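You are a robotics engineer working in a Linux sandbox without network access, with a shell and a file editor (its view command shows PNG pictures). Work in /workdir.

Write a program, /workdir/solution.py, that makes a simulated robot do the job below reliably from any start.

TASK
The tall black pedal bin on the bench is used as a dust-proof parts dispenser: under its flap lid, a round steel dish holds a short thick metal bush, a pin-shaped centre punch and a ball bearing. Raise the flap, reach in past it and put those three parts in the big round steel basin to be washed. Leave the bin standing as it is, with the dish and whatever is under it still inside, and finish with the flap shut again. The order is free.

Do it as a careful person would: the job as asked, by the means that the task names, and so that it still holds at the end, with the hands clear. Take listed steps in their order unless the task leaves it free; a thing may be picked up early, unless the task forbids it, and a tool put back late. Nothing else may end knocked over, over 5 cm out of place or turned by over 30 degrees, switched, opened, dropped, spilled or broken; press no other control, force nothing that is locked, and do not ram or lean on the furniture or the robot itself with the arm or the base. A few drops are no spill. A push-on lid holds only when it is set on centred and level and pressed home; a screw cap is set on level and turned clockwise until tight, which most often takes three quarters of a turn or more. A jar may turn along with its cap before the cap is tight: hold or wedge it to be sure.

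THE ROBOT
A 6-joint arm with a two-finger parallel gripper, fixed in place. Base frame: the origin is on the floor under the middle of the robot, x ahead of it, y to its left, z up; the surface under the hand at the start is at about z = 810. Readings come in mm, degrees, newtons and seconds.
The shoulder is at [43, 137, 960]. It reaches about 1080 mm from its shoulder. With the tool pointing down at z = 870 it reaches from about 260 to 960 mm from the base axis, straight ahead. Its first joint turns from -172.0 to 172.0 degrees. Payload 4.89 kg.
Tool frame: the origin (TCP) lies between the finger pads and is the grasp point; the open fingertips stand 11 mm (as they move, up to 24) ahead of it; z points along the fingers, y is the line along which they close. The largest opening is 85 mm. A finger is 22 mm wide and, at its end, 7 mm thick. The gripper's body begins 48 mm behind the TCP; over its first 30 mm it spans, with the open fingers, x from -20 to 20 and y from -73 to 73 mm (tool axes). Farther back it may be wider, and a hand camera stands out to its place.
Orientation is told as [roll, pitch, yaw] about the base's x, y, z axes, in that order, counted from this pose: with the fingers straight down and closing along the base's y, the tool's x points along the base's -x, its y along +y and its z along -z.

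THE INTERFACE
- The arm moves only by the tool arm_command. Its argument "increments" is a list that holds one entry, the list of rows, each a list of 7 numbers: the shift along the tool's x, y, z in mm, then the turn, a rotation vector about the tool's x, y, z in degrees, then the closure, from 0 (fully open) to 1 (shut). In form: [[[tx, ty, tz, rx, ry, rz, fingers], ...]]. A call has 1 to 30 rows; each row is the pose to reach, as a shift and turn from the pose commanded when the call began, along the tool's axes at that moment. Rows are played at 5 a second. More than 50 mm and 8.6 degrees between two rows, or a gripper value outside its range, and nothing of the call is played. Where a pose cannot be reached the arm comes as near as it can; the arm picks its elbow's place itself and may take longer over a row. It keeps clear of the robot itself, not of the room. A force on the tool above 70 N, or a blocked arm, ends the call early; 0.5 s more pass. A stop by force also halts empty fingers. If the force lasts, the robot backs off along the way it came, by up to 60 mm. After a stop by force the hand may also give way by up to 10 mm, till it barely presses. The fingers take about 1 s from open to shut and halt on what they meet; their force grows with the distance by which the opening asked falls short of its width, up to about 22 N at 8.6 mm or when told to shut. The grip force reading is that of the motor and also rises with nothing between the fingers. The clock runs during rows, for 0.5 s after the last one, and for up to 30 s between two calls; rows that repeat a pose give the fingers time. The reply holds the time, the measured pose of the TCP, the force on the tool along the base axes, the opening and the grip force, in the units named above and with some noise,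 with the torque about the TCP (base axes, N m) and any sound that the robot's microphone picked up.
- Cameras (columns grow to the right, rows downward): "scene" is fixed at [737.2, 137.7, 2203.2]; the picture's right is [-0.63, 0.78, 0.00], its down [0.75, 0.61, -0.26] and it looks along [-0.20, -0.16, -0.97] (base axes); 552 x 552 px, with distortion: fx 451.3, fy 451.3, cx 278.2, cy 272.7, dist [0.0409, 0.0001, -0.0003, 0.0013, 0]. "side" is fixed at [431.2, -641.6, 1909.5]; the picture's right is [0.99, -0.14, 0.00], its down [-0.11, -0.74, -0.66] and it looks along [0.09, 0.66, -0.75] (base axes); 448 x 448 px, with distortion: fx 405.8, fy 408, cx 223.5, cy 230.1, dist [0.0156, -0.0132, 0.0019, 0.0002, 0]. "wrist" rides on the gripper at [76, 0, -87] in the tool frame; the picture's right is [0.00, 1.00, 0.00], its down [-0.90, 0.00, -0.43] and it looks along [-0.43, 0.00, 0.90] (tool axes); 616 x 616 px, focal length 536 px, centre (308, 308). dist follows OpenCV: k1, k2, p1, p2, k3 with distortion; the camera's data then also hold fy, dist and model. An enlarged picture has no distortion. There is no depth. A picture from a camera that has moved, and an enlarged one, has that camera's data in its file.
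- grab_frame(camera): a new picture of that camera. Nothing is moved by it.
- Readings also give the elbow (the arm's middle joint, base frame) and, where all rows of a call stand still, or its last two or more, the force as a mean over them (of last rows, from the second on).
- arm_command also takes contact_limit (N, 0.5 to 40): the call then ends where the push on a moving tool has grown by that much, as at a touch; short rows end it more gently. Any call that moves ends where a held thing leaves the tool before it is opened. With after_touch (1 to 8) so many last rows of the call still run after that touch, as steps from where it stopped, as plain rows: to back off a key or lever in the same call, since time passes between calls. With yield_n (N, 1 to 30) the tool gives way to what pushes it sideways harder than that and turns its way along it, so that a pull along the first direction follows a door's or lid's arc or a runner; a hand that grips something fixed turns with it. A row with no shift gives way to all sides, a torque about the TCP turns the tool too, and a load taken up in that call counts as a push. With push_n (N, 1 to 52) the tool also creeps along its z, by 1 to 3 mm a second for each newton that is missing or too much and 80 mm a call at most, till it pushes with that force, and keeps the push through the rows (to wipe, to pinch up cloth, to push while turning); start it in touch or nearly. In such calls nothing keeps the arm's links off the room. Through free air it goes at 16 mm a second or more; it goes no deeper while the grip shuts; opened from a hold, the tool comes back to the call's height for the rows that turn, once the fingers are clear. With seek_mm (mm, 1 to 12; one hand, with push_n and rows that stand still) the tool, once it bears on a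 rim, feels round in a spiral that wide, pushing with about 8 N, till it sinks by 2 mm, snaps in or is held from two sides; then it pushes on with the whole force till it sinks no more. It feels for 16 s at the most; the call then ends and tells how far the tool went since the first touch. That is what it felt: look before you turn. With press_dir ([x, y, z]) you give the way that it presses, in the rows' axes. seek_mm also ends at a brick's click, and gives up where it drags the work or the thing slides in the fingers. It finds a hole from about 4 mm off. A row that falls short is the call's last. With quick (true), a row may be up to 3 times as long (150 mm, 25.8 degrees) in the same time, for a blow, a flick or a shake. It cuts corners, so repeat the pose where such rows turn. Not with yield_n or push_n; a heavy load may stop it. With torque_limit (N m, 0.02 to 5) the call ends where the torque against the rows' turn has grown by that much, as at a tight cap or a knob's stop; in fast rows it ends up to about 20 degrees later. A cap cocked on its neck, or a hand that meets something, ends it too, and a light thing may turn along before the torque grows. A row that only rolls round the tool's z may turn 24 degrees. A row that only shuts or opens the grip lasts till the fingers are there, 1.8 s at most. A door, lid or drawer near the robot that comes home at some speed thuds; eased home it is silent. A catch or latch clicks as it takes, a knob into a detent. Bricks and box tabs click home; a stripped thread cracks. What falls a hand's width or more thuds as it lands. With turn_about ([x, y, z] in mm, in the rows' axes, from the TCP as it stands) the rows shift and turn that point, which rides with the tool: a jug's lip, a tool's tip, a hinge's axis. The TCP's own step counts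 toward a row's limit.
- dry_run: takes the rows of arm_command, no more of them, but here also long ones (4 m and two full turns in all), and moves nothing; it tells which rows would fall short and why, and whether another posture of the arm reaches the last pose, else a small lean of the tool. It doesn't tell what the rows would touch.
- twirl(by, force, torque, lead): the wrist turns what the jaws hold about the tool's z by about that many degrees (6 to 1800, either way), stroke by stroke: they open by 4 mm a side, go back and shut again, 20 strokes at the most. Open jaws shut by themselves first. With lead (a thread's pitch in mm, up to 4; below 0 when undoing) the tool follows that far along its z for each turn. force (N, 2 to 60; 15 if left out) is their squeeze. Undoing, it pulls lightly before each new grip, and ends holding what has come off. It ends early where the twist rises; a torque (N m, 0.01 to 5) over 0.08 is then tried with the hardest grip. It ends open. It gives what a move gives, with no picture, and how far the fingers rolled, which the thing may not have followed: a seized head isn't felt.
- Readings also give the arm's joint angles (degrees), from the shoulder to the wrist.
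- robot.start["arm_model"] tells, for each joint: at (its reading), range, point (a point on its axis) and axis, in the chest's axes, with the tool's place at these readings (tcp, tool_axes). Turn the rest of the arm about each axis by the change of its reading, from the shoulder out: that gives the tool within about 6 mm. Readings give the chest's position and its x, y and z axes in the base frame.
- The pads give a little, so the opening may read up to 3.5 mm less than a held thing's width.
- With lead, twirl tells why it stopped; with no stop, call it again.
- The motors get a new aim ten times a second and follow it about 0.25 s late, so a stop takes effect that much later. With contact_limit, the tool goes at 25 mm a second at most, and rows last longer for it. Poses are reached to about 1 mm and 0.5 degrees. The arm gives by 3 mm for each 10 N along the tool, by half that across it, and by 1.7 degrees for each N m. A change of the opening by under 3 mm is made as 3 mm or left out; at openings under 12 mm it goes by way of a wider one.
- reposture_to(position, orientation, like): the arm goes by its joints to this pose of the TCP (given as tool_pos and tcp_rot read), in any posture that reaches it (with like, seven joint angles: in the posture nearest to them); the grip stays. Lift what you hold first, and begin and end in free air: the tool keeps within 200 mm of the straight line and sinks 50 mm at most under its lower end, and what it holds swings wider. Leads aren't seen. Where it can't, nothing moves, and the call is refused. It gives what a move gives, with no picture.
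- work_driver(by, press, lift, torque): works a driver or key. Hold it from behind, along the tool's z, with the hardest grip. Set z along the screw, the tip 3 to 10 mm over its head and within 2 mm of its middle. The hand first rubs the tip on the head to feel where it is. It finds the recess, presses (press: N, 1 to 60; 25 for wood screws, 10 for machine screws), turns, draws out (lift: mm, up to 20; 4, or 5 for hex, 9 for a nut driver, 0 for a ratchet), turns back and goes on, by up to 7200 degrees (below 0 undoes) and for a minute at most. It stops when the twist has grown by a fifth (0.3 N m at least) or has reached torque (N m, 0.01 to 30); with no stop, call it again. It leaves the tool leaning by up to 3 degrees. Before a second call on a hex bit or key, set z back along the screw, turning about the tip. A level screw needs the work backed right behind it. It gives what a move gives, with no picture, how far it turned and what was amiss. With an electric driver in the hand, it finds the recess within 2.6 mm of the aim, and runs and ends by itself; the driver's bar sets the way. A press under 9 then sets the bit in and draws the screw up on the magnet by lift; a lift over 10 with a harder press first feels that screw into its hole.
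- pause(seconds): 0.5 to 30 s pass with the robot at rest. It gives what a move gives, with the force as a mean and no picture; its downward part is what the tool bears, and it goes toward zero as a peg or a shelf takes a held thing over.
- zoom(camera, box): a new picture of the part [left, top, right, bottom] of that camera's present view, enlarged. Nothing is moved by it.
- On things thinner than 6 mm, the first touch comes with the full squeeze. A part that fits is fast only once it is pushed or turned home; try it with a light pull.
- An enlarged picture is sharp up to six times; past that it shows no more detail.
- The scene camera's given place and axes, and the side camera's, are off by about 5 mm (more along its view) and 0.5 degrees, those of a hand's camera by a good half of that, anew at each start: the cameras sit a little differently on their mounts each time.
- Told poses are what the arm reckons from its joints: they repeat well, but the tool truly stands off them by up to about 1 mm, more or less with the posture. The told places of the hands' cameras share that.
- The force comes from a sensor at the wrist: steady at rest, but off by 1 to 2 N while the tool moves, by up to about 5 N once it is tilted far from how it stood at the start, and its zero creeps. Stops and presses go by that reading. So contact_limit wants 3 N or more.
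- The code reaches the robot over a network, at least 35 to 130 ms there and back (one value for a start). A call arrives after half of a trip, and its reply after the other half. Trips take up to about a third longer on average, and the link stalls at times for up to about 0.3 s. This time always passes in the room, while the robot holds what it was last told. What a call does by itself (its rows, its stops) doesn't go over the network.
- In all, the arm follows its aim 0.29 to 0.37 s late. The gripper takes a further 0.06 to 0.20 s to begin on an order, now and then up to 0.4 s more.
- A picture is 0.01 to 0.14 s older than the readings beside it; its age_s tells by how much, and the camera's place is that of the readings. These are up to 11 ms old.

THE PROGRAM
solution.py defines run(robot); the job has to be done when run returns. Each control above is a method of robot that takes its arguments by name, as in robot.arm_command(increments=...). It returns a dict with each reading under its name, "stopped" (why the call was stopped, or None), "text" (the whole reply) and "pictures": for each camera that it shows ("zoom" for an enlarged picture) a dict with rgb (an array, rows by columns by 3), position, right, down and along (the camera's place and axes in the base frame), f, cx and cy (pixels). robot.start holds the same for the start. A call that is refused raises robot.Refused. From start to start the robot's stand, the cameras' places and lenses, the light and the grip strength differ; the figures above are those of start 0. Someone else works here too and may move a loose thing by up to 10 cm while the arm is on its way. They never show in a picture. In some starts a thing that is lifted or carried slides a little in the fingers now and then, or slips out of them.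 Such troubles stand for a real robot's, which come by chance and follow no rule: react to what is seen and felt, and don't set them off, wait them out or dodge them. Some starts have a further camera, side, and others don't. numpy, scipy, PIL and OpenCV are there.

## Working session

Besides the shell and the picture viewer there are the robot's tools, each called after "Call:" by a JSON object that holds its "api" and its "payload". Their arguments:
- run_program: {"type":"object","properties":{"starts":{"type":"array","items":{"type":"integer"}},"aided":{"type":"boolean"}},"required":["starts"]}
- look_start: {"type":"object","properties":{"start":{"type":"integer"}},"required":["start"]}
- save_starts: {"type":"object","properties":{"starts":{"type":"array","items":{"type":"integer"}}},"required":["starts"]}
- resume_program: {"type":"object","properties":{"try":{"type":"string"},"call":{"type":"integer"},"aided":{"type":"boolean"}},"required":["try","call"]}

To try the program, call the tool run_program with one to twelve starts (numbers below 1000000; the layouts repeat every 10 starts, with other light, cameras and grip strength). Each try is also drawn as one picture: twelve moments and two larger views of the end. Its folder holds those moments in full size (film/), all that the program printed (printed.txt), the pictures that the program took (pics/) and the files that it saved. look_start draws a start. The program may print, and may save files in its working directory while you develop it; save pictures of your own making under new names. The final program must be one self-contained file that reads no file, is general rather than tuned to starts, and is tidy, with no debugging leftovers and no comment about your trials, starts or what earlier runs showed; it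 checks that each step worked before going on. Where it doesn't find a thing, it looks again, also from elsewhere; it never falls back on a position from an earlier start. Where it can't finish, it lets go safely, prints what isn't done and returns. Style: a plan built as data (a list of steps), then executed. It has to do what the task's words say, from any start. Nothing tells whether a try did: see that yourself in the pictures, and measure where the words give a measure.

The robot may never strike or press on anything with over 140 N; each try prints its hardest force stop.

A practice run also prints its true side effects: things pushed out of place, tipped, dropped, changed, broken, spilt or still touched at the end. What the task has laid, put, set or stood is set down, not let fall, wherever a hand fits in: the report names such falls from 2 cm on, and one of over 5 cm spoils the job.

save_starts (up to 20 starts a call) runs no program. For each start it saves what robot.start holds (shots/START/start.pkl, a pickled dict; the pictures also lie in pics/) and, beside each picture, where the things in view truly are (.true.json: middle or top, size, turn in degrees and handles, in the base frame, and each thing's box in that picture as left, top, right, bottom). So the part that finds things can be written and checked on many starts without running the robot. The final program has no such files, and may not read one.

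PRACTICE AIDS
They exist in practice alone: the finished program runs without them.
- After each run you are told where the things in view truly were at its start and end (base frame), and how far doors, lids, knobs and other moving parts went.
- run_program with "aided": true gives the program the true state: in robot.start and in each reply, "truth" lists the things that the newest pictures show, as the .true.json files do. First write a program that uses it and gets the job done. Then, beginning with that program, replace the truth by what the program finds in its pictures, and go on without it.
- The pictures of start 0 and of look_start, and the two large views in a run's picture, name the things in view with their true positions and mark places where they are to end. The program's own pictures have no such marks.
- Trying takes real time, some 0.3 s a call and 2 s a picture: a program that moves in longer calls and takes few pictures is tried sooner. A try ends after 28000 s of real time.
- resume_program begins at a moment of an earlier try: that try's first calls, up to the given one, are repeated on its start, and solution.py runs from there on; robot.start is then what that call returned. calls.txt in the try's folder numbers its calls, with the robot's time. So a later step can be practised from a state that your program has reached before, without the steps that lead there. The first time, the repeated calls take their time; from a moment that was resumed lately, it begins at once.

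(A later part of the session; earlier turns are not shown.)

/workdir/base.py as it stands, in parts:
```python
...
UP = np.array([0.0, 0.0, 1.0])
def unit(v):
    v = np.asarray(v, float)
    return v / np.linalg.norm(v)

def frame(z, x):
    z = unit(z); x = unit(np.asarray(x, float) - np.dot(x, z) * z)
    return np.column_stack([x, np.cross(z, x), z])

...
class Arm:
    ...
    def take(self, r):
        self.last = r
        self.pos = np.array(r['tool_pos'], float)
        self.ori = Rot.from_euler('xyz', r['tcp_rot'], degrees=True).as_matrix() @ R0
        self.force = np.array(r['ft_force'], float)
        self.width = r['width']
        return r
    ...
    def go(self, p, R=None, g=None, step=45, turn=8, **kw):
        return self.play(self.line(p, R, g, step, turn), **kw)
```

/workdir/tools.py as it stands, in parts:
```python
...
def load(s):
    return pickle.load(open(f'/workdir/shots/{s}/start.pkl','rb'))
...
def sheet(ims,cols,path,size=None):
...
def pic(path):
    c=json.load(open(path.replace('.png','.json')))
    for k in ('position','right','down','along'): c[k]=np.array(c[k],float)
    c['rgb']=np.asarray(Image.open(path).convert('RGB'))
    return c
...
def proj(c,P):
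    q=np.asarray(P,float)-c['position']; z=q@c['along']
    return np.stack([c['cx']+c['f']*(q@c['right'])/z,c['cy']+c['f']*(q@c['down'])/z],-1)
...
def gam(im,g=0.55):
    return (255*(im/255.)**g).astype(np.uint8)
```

View /workdir/v.png

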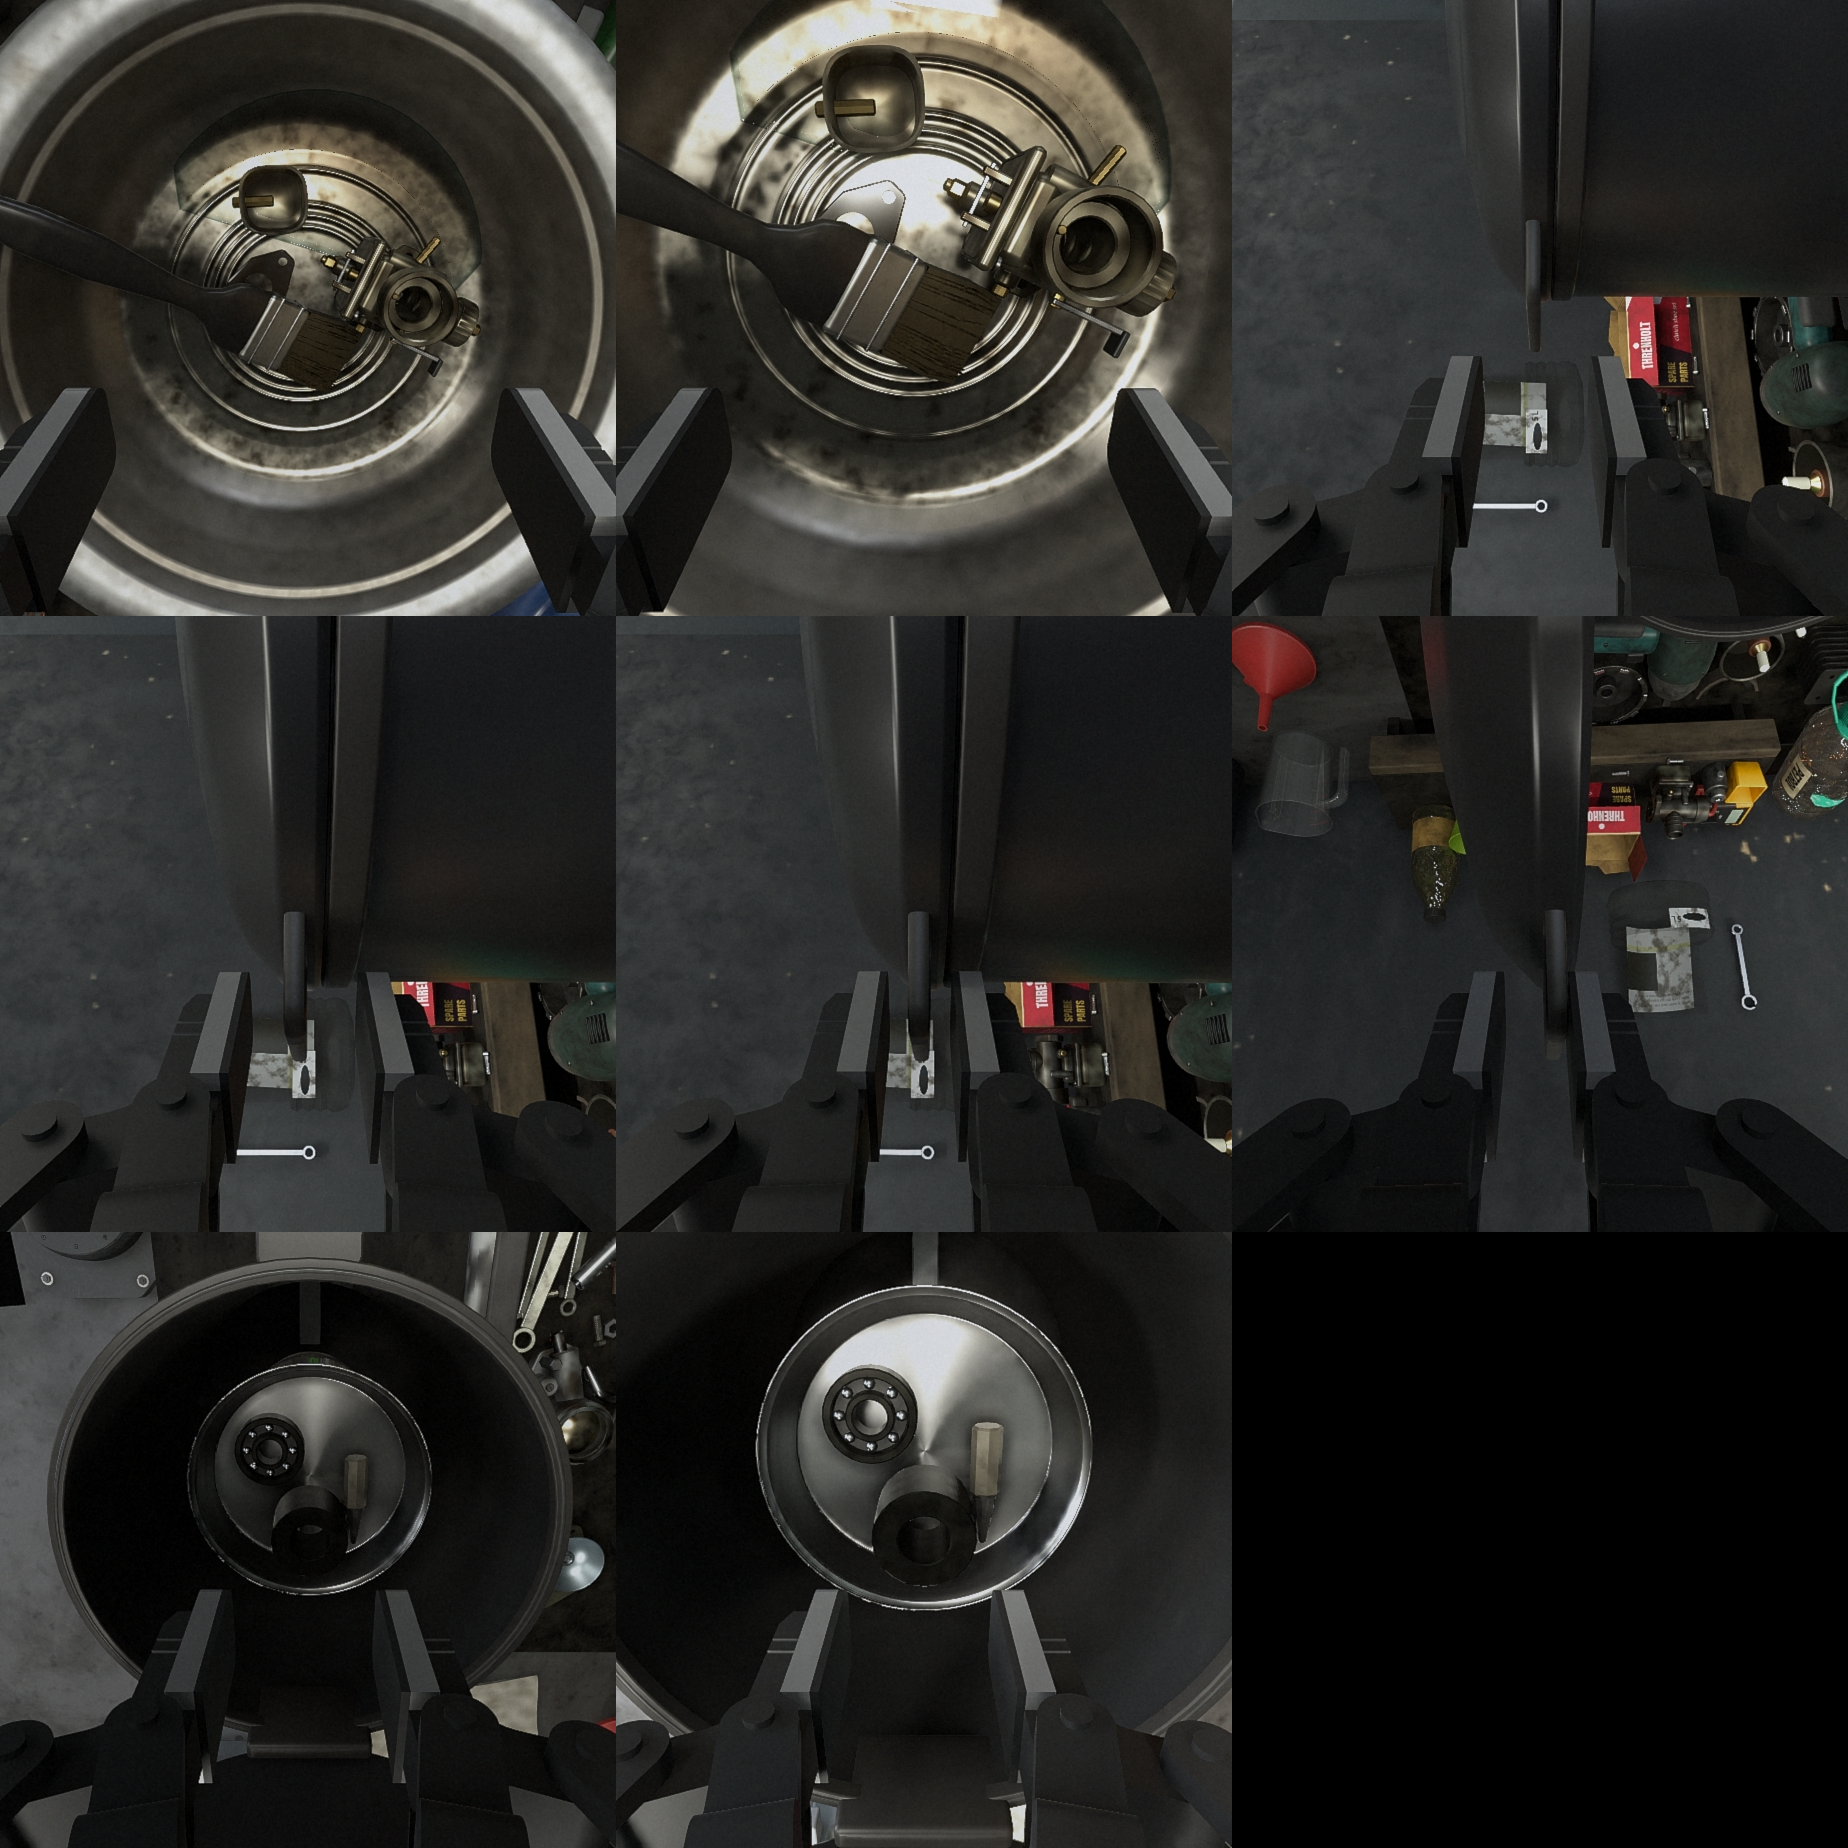

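```bash
cd /workdir; cat > ex2.py <<'EOF'

def show(tag, a):
    r=a.last
    print(tag, r['time_s'], r['tool_pos'], 'F', r['ft_force'], 'w', r['width'], r['stopped'], 'err', np.round(a.pos - a.p, 1))

def tr(r):
    return {t['name']: t for t in r['truth']}

def zoom_at(robot, cam, P, half):
    c = robot.start['pictures'][cam]
    q = np.array(P) - c['position']; z = q @ c['along']
    u, v = c['cx'] + c['f'] * q @ c['right'] / z, c['cy'] + c['f'] * q @ c['down'] / z
    h = half * c['f'] / z
    return robot.zoom(camera=cam, box=[int(u - h), int(v - h), int(u + h), int(v + h)])

def run(robot):
    a = Arm(robot)
    side = robot.start['pictures']['side']
    P = np.array([500., 50, 1200])
    d = unit(P - side['position'])
    z = unit(-UP + d * d[2])
    R = frame(z, [-1, 0, 0])
    a.go(P, R); show('a', a); print(a.ori.tolist())
    zoom_at(robot, 'side', P - 70 * z, 140)
    R = frame(z, -d)
    a.go(P, R); show('a', a); print(a.ori.tolist())
    zoom_at(robot, 'side', P - 70 * z, 140)
    a.go(P, R, 1 - 56 / 85); show('a', a)
    zoom_at(robot, 'side', P - 70 * z, 140)
    a.go(P, R, 1 - 26 / 85); show('a', a)
    zoom_at(robot, 'side', P - 70 * z, 140)
    a.go([450, 100, 1000], frame(-UP, [-1, 0, 0]))
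    for w in (85, 70, 56, 42, 28, 14, 0):
        a.go([450, 100, 850], g=1 - w / 85)
        a.go([450, 100, 815], step=2.5, contact_limit=4); show(f'touch {w}', a); print(a.last['text'])
        a.take(robot.pause(seconds=0.5)); show('   ', a)
        a.go([450, 100, 850])
    a.go([480, 100, 1200], g=0)
    T = tr(robot.start)
    b = np.array(T['steel basin']['centre'])
    a.go(b + [-330, 0, 300], frame([0.1, 0, -1], [-1, 0, 0])); show('b', a)
    r = robot.grab_frame(camera='wrist')
    a.go(b + [-200, 0, 400], frame([-0.1, 0, -1], [-1, 0, 0])); show('b', a)
    r = robot.grab_frame(camera='wrist')
    zoom_at(robot, 'side', b, 260)
    a.go([450, -50, 1300])
    zoom_at(robot, 'side', b, 260)
    r = zoom_at(robot, 'scene', b, 260)
    r = robot.grab_frame(camera='side')
    print(r['truth'])
EOF
cat base.py ex2.py > solution.py
```

```text
(no output)
```

Call:
{"api": "run_program", "payload": {"starts": [0], "aided": true}}

```text
start 0: the program ran to its end; ended at 61 s after 47 calls; force stops 0; side effects: none; picture: runs/004_start0/film.png
truly, at the start (base frame, mm): pedal bin lid middle [480.0, -309.0, 1173.0], turned to -0.0 degrees (shut 0.0, open 94.0); steel basin middle [833.0, 262.0, 904.0], turned -90.0 degrees
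truly, at the end (base frame, mm): pedal bin lid middle [480.0, -309.0, 1173.0], turned to -0.0 degrees (shut 0.0, open 94.0); steel basin middle [833.0, 262.0, 904.0], turned -90.0 degrees
truly, parts that move: pedal bin lid turns from 0 (shut) to 94 (open) degrees: -0 at the start, -0 to -0 on the way, -0 at the end; pedal turns from 0 (shut) to 6 (open) degrees: -0 at the start, -0 to -0 on the way, -0 at the end; pliers arm turns from 0 (shut) to 30 (open) degrees: 0 at the start, 0 to 0 on the way, 0 at the end; choke lever turns from 0 (shut) to 60 (open) degrees: -0 at the start, -0 to -0 on the way, -0 at the end
[0.0, 1.0, 0.0], [0.0, 0.0, 1.0]]
stopped in row 9: the force on the tool changed by as much as was asked; the commanded pose now lies on the row's line, as far along as the tool got
    40.5 [450.1, 100.0, 833.6] F [0.1, 0.3, 0.4] w 28.3 None err [-0.1  0.   0. ]
touch 14 45.0 [450.0, 99.9, 834.2] F [-0.2, 0.4, 0.5] w 14.3 stopped in row 9: the force on the tool changed by as much as was asked; the commanded pose now lies on the row's line, as far along as the tool got err [0. 0. 0.]
time_s: 45.0
tool_pos: [450.0, 99.9, 834.2]
tcp_rot: [0.2, 0.0, 0.1]
ft_force: [-0.2, 0.4, 0.5]
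ft_torque: [-0.04, -0.06, 0.01]
width: 14.3
grip_force: 0.0
joint angles: [-5.2, 4.9, 0.0, 136.7, 141.6, 89.8, -5.3]
elbow: [97.0, 3.8, 1382.9]
joints allow a turn about the tool's z of: [180.0, -170.0]
chest position: [-0.1, -0.2, 960.1]
chest axes: [[1.0, 0.0, 0.0], [0.0, 1.0, 0.0], [0.0, 0.0, 1.0]]
stopped in row 9: the force on the tool changed by as much as was asked; the commanded pose now lies on the row's line, as far along as the tool got
    46.0 [449.9, 99.9, 834.2] F [-0.5, 0.3, 0.0] w 14.3 None err [-0.1  0.   0. ]
touch 0 50.5 [449.8, 100.0, 833.8] F [0.6, 0.3, 0.7] w 0.0 stopped in row 9: the force on the tool changed by as much as was asked; the commanded pose now lies on the row's line, as far along as the tool got err [0. 0. 0.]
time_s: 50.5
tool_pos: [449.8, 100.0, 833.8]
tcp_rot: [0.2, 0.0, 0.1]
ft_force: [0.6, 0.3, 0.7]
ft_torque: [-0.07, 0.03, -0.01]
width: 0.0
grip_force: 15.8
joint angles: [-5.2, 4.9, 0.0, 136.8, 141.6, 89.8, -5.3]
elbow: [97.0, 4.0, 1383.0]
joints allow a turn about the tool's z of: [180.0, -170.0]
chest position: [-0.1, -0.2, 960.1]
chest axes: [[1.0, 0.0, 0.0], [0.0, 1.0, 0.0], [0.0, 0.0, 1.0]]
stopped in row 9: the force on the tool changed by as much as was asked; the commanded pose now lies on the row's line, as far along as the tool got
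    51.6 [449.7, 100.0, 833.8] F [0.2, 0.4, 0.4] w 0.0 None err [-0.1  0.   0. ]
b 56.3 [503.3, 263.3, 1203.7] F [-0.2, 0.7, -0.3] w 84.8 None err [ 0.3  1.3 -0.3]
b 57.9 [633.4, 262.8, 1303.5] F [-0.2, 0.8, -1.3] w 84.8 None err [ 0.4  0.8 -0.5]
[{'name': 'pedal bin lid', 'centre': [480.0, -309.0, 1173.0], 'handles': [[480.0, -173.0, 1161.0]], 'moves': 'turns', 'axis': [1.0, 0.0, 0.0], 'pivot': [480.0, -435.0, 1159.0], 'now': -0.0, 'shut_open': [0.0, 94.0]}, {'name': 'steel basin', 'centre': [833.0, 262.0, 904.0], 'size': [431.0, 431.0, 107.0], 'yaw': -90.0, 'tilt': 10, 'foot_top_z': [814.0, 994.0]}]
```

```bash
cd /workdir; grep -E "^(touch|a |\[\[|    )" runs/004_start0/printed.txt | cut -c1-110; python3 -c "
from tools import *
import glob
fs=sorted(glob.glob('runs/004_start0/pics/*zoom.png'))
fw=sorted(glob.glob('runs/004_start0/pics/*wrist.png'))[1:]
print(fs,fw)
for f in fs: print(json.load(open(f.replace('png','json')))['f'])
sheet([gam(np.asarray(Image.open(n).convert('RGB')),0.6) for n in fs[:4]],2,'v.png',800)
sheet([np.asarray(Image.open(n).convert('RGB')) for n in fs[5:]+fw],2,'v2.png',616)
"
```

```text
a 1.9 [500.2, 50.1, 1199.8] F [-0.6, 1.9, 0.0] w 85.1 None err [ 0.2  0.1 -0.2]
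[[-0.9974373082432891, -0.0029200602152887715, -0.07148628800490764], [0.04878282288386131, 0.7031351440568834
a 4.9 [500.3, 50.2, 1199.7] F [-0.1, 1.5, 0.2] w 85.1 None err [ 0.3  0.2 -0.3]
[[-0.06839675847843163, -0.9953473608459724, -0.06786394246284344], [-0.6975641047323184, 0.09634383609195107,
a 6.3 [500.3, 50.2, 1199.7] F [0.0, 1.4, 0.1] w 56.3 None err [ 0.3  0.2 -0.3]
a 7.9 [500.3, 50.2, 1199.7] F [0.1, 1.5, 0.1] w 26.3 None err [ 0.3  0.2 -0.3]
touch 85 15.9 [450.1, 100.5, 820.8] F [0.7, 1.2, 1.3] w 85.1 stopped in row 14: the force on the tool changed 
    17.0 [450.1, 100.4, 820.9] F [0.5, 1.1, 1.1] w 85.1 None err [ 0.  -0.1  0.1]
touch 70 22.1 [449.7, 99.6, 826.0] F [-0.1, 0.7, 0.4] w 70.3 stopped in row 12: the force on the tool changed 
    23.2 [449.7, 99.5, 826.0] F [0.3, 0.7, 0.5] w 70.3 None err [ 0.  -0.1  0. ]
touch 56 28.0 [450.2, 100.6, 829.7] F [-0.3, 0.1, 0.3] w 56.3 stopped in row 10: the force on the tool changed
    29.1 [450.2, 100.5, 829.8] F [0.0, 0.0, 0.0] w 56.3 None err [ 0.  -0.1  0.1]
touch 42 33.7 [449.9, 99.8, 832.0] F [0.2, 0.9, 1.3] w 42.3 stopped in row 9: the force on the tool changed by
    34.8 [449.8, 99.8, 832.0] F [0.1, 0.7, 0.6] w 42.3 None err [-0.1  0.   0. ]
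touch 28 39.4 [450.2, 100.0, 833.6] F [0.8, 0.3, 0.8] w 28.3 stopped in row 9: the force on the tool changed b
    40.5 [450.1, 100.0, 833.6] F [0.1, 0.3, 0.4] w 28.3 None err [-0.1  0.   0. ]
touch 14 45.0 [450.0, 99.9, 834.2] F [-0.2, 0.4, 0.5] w 14.3 stopped in row 9: the force on the tool changed b
    46.0 [449.9, 99.9, 834.2] F [-0.5, 0.3, 0.0] w 14.3 None err [-0.1  0.   0. ]
touch 0 50.5 [449.8, 100.0, 833.8] F [0.6, 0.3, 0.7] w 0.0 stopped in row 9: the force on the tool changed by 
    51.6 [449.7, 100.0, 833.8] F [0.2, 0.4, 0.4] w 0.0 None err [-0.1  0.   0. ]
['runs/004_start0/pics/002_zoom.png', 'runs/004_start0/pics/004_zoom.png', 'runs/004_start0/pics/007_zoom.png', 'runs/004_start0/pics/009_zoom.png', 'runs/004_start0/pics/053_zoom.png', 'runs/004_start0/pics/055_zoom.png', 'runs/004_start0/pics/056_zoom.png'] ['runs/004_start0/pics/049_wrist.png', 'runs/004_start0/pics/052_wrist.png']
1581.9
1581.9
1581.9
1581.9
1190.6
1190.6
1294.8
```

View /workdir/v.png

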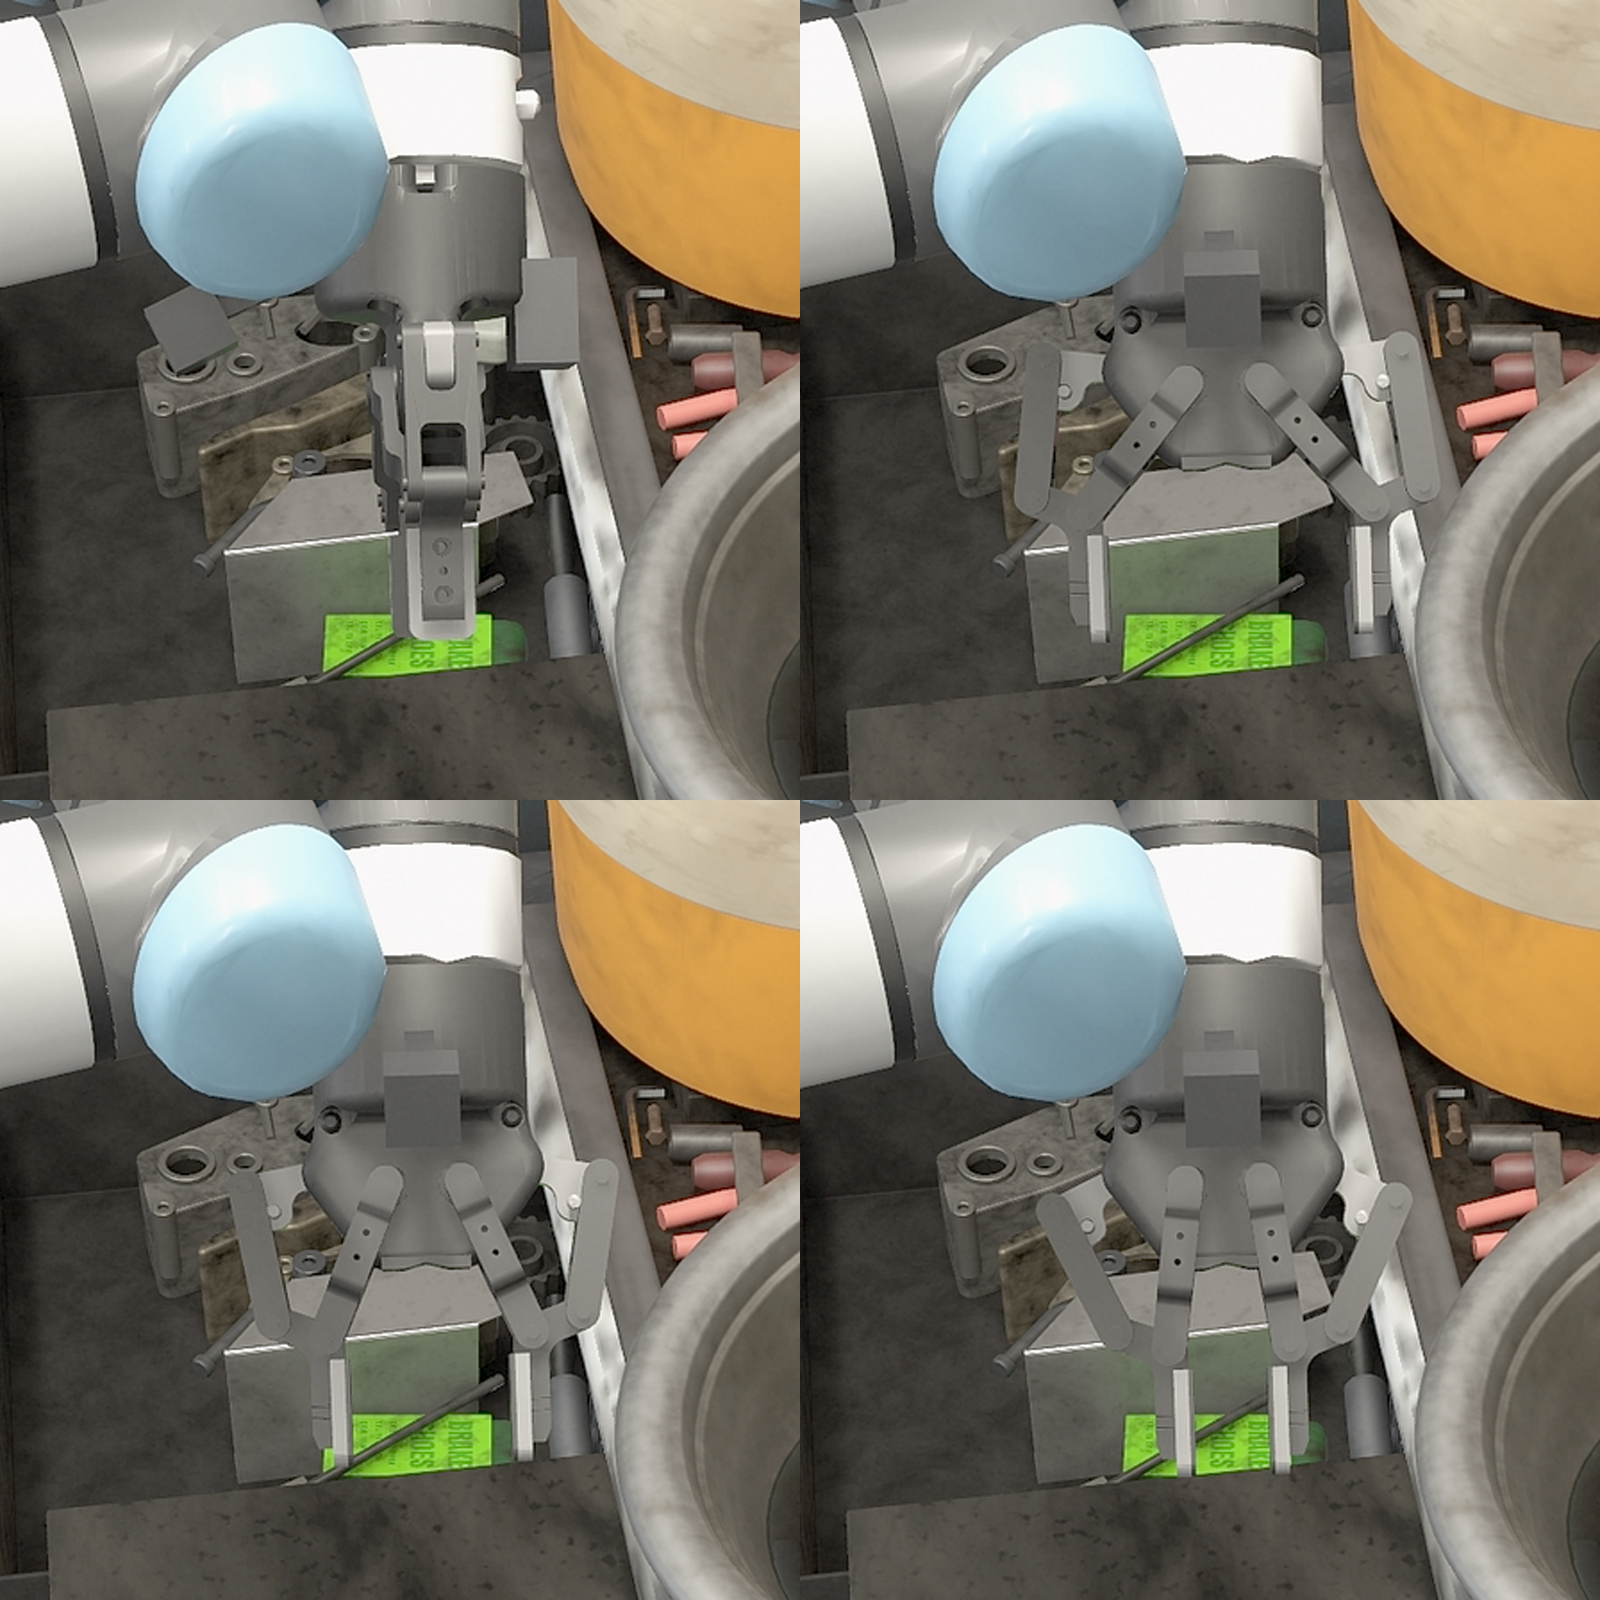

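View /workdir/v2.png

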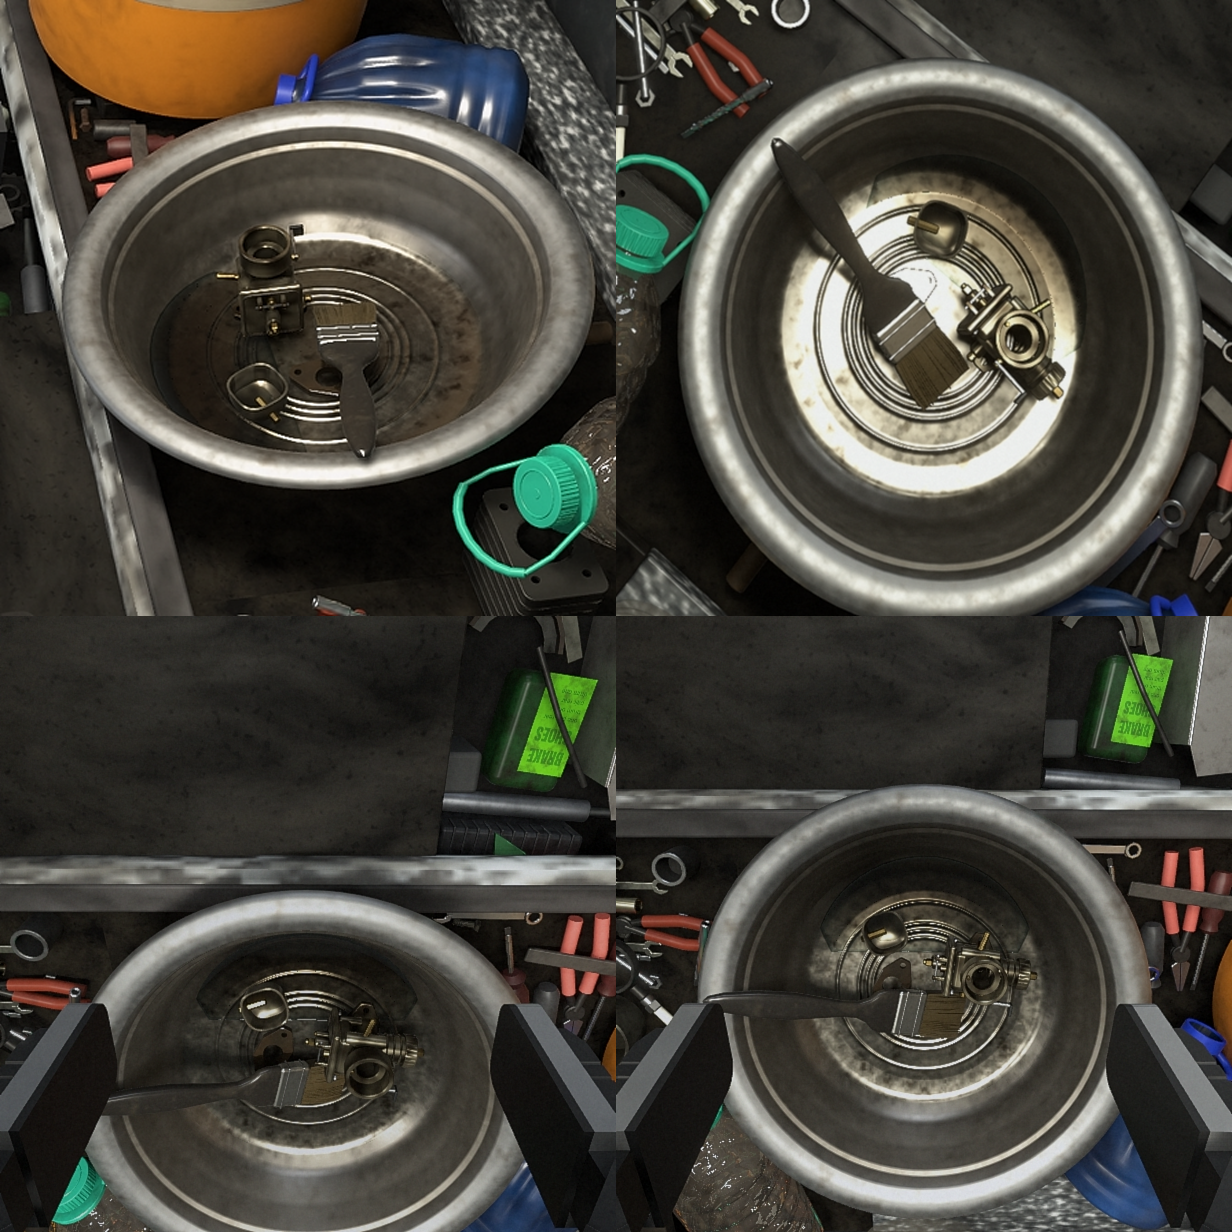

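```bash
cd /workdir; cat >> tools.py <<'EOF'
def rect(c,o,ex,ey,half,res):
    g=np.arange(-half,half+1e-6,res)
    X,Y=np.meshgrid(g,g)
    P=np.asarray(o,float)+X[...,None]*np.asarray(ex)+Y[...,None]*np.asarray(ey)
    uv=proj(c,P).astype(np.float32)
    return cv2.remap(c['rgb'],uv[...,0],uv[...,1],cv2.INTER_CUBIC)
def rings(im,res,rs):
    im=im.copy();h=im.shape[0]//2
    for r in rs:
        for a in np.radians(np.arange(0,360,10)):
            cv2.circle(im,(int(round(h+r/res*np.cos(a))),int(round(h+r/res*np.sin(a)))),1,(255,0,0),-1)
    return im
EOF
python3 -c "
from tools import *
p='runs/003_start0/pics/'
a=pic(p+'038_wrist.png');b=pic(p+'003_wrist.png');c=pic('runs/004_start0/pics/052_wrist.png')
n=np.array([-np.sin(np.radians(10)),0,np.cos(np.radians(10))]);ex=np.array([n[2],0,-n[0]]);ey=np.array([0,-1,0]);B=np.array([833,262,904])
ims=[rings(gam(rect(a,[480,-310,1076],[1,0,0],[0,-1,0],90,.3)),.3,[70,75]),rings(gam(rect(a,[480,-310,1048],[1,0,0],[0,-1,0],90,.3)),.3,[55,60]),rings(gam(rect(a,[480,-310,1088],[1,0,0],[0,-1,0],90,.3)),.3,[]),
rings(gam(rect(b,B-n*51,ex,ey,150,.5)),.5,[60,80,100,120]),rings(gam(rect(c,B-n*51,ex,ey,150,.5)),.5,[60,80,100,120]),rings(gam(rect(c,B+n*46,ex,ey,240,.8)),.8,[185,215])]
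sheet(ims,3,'v.png')
"
```

```text
(no output)
```

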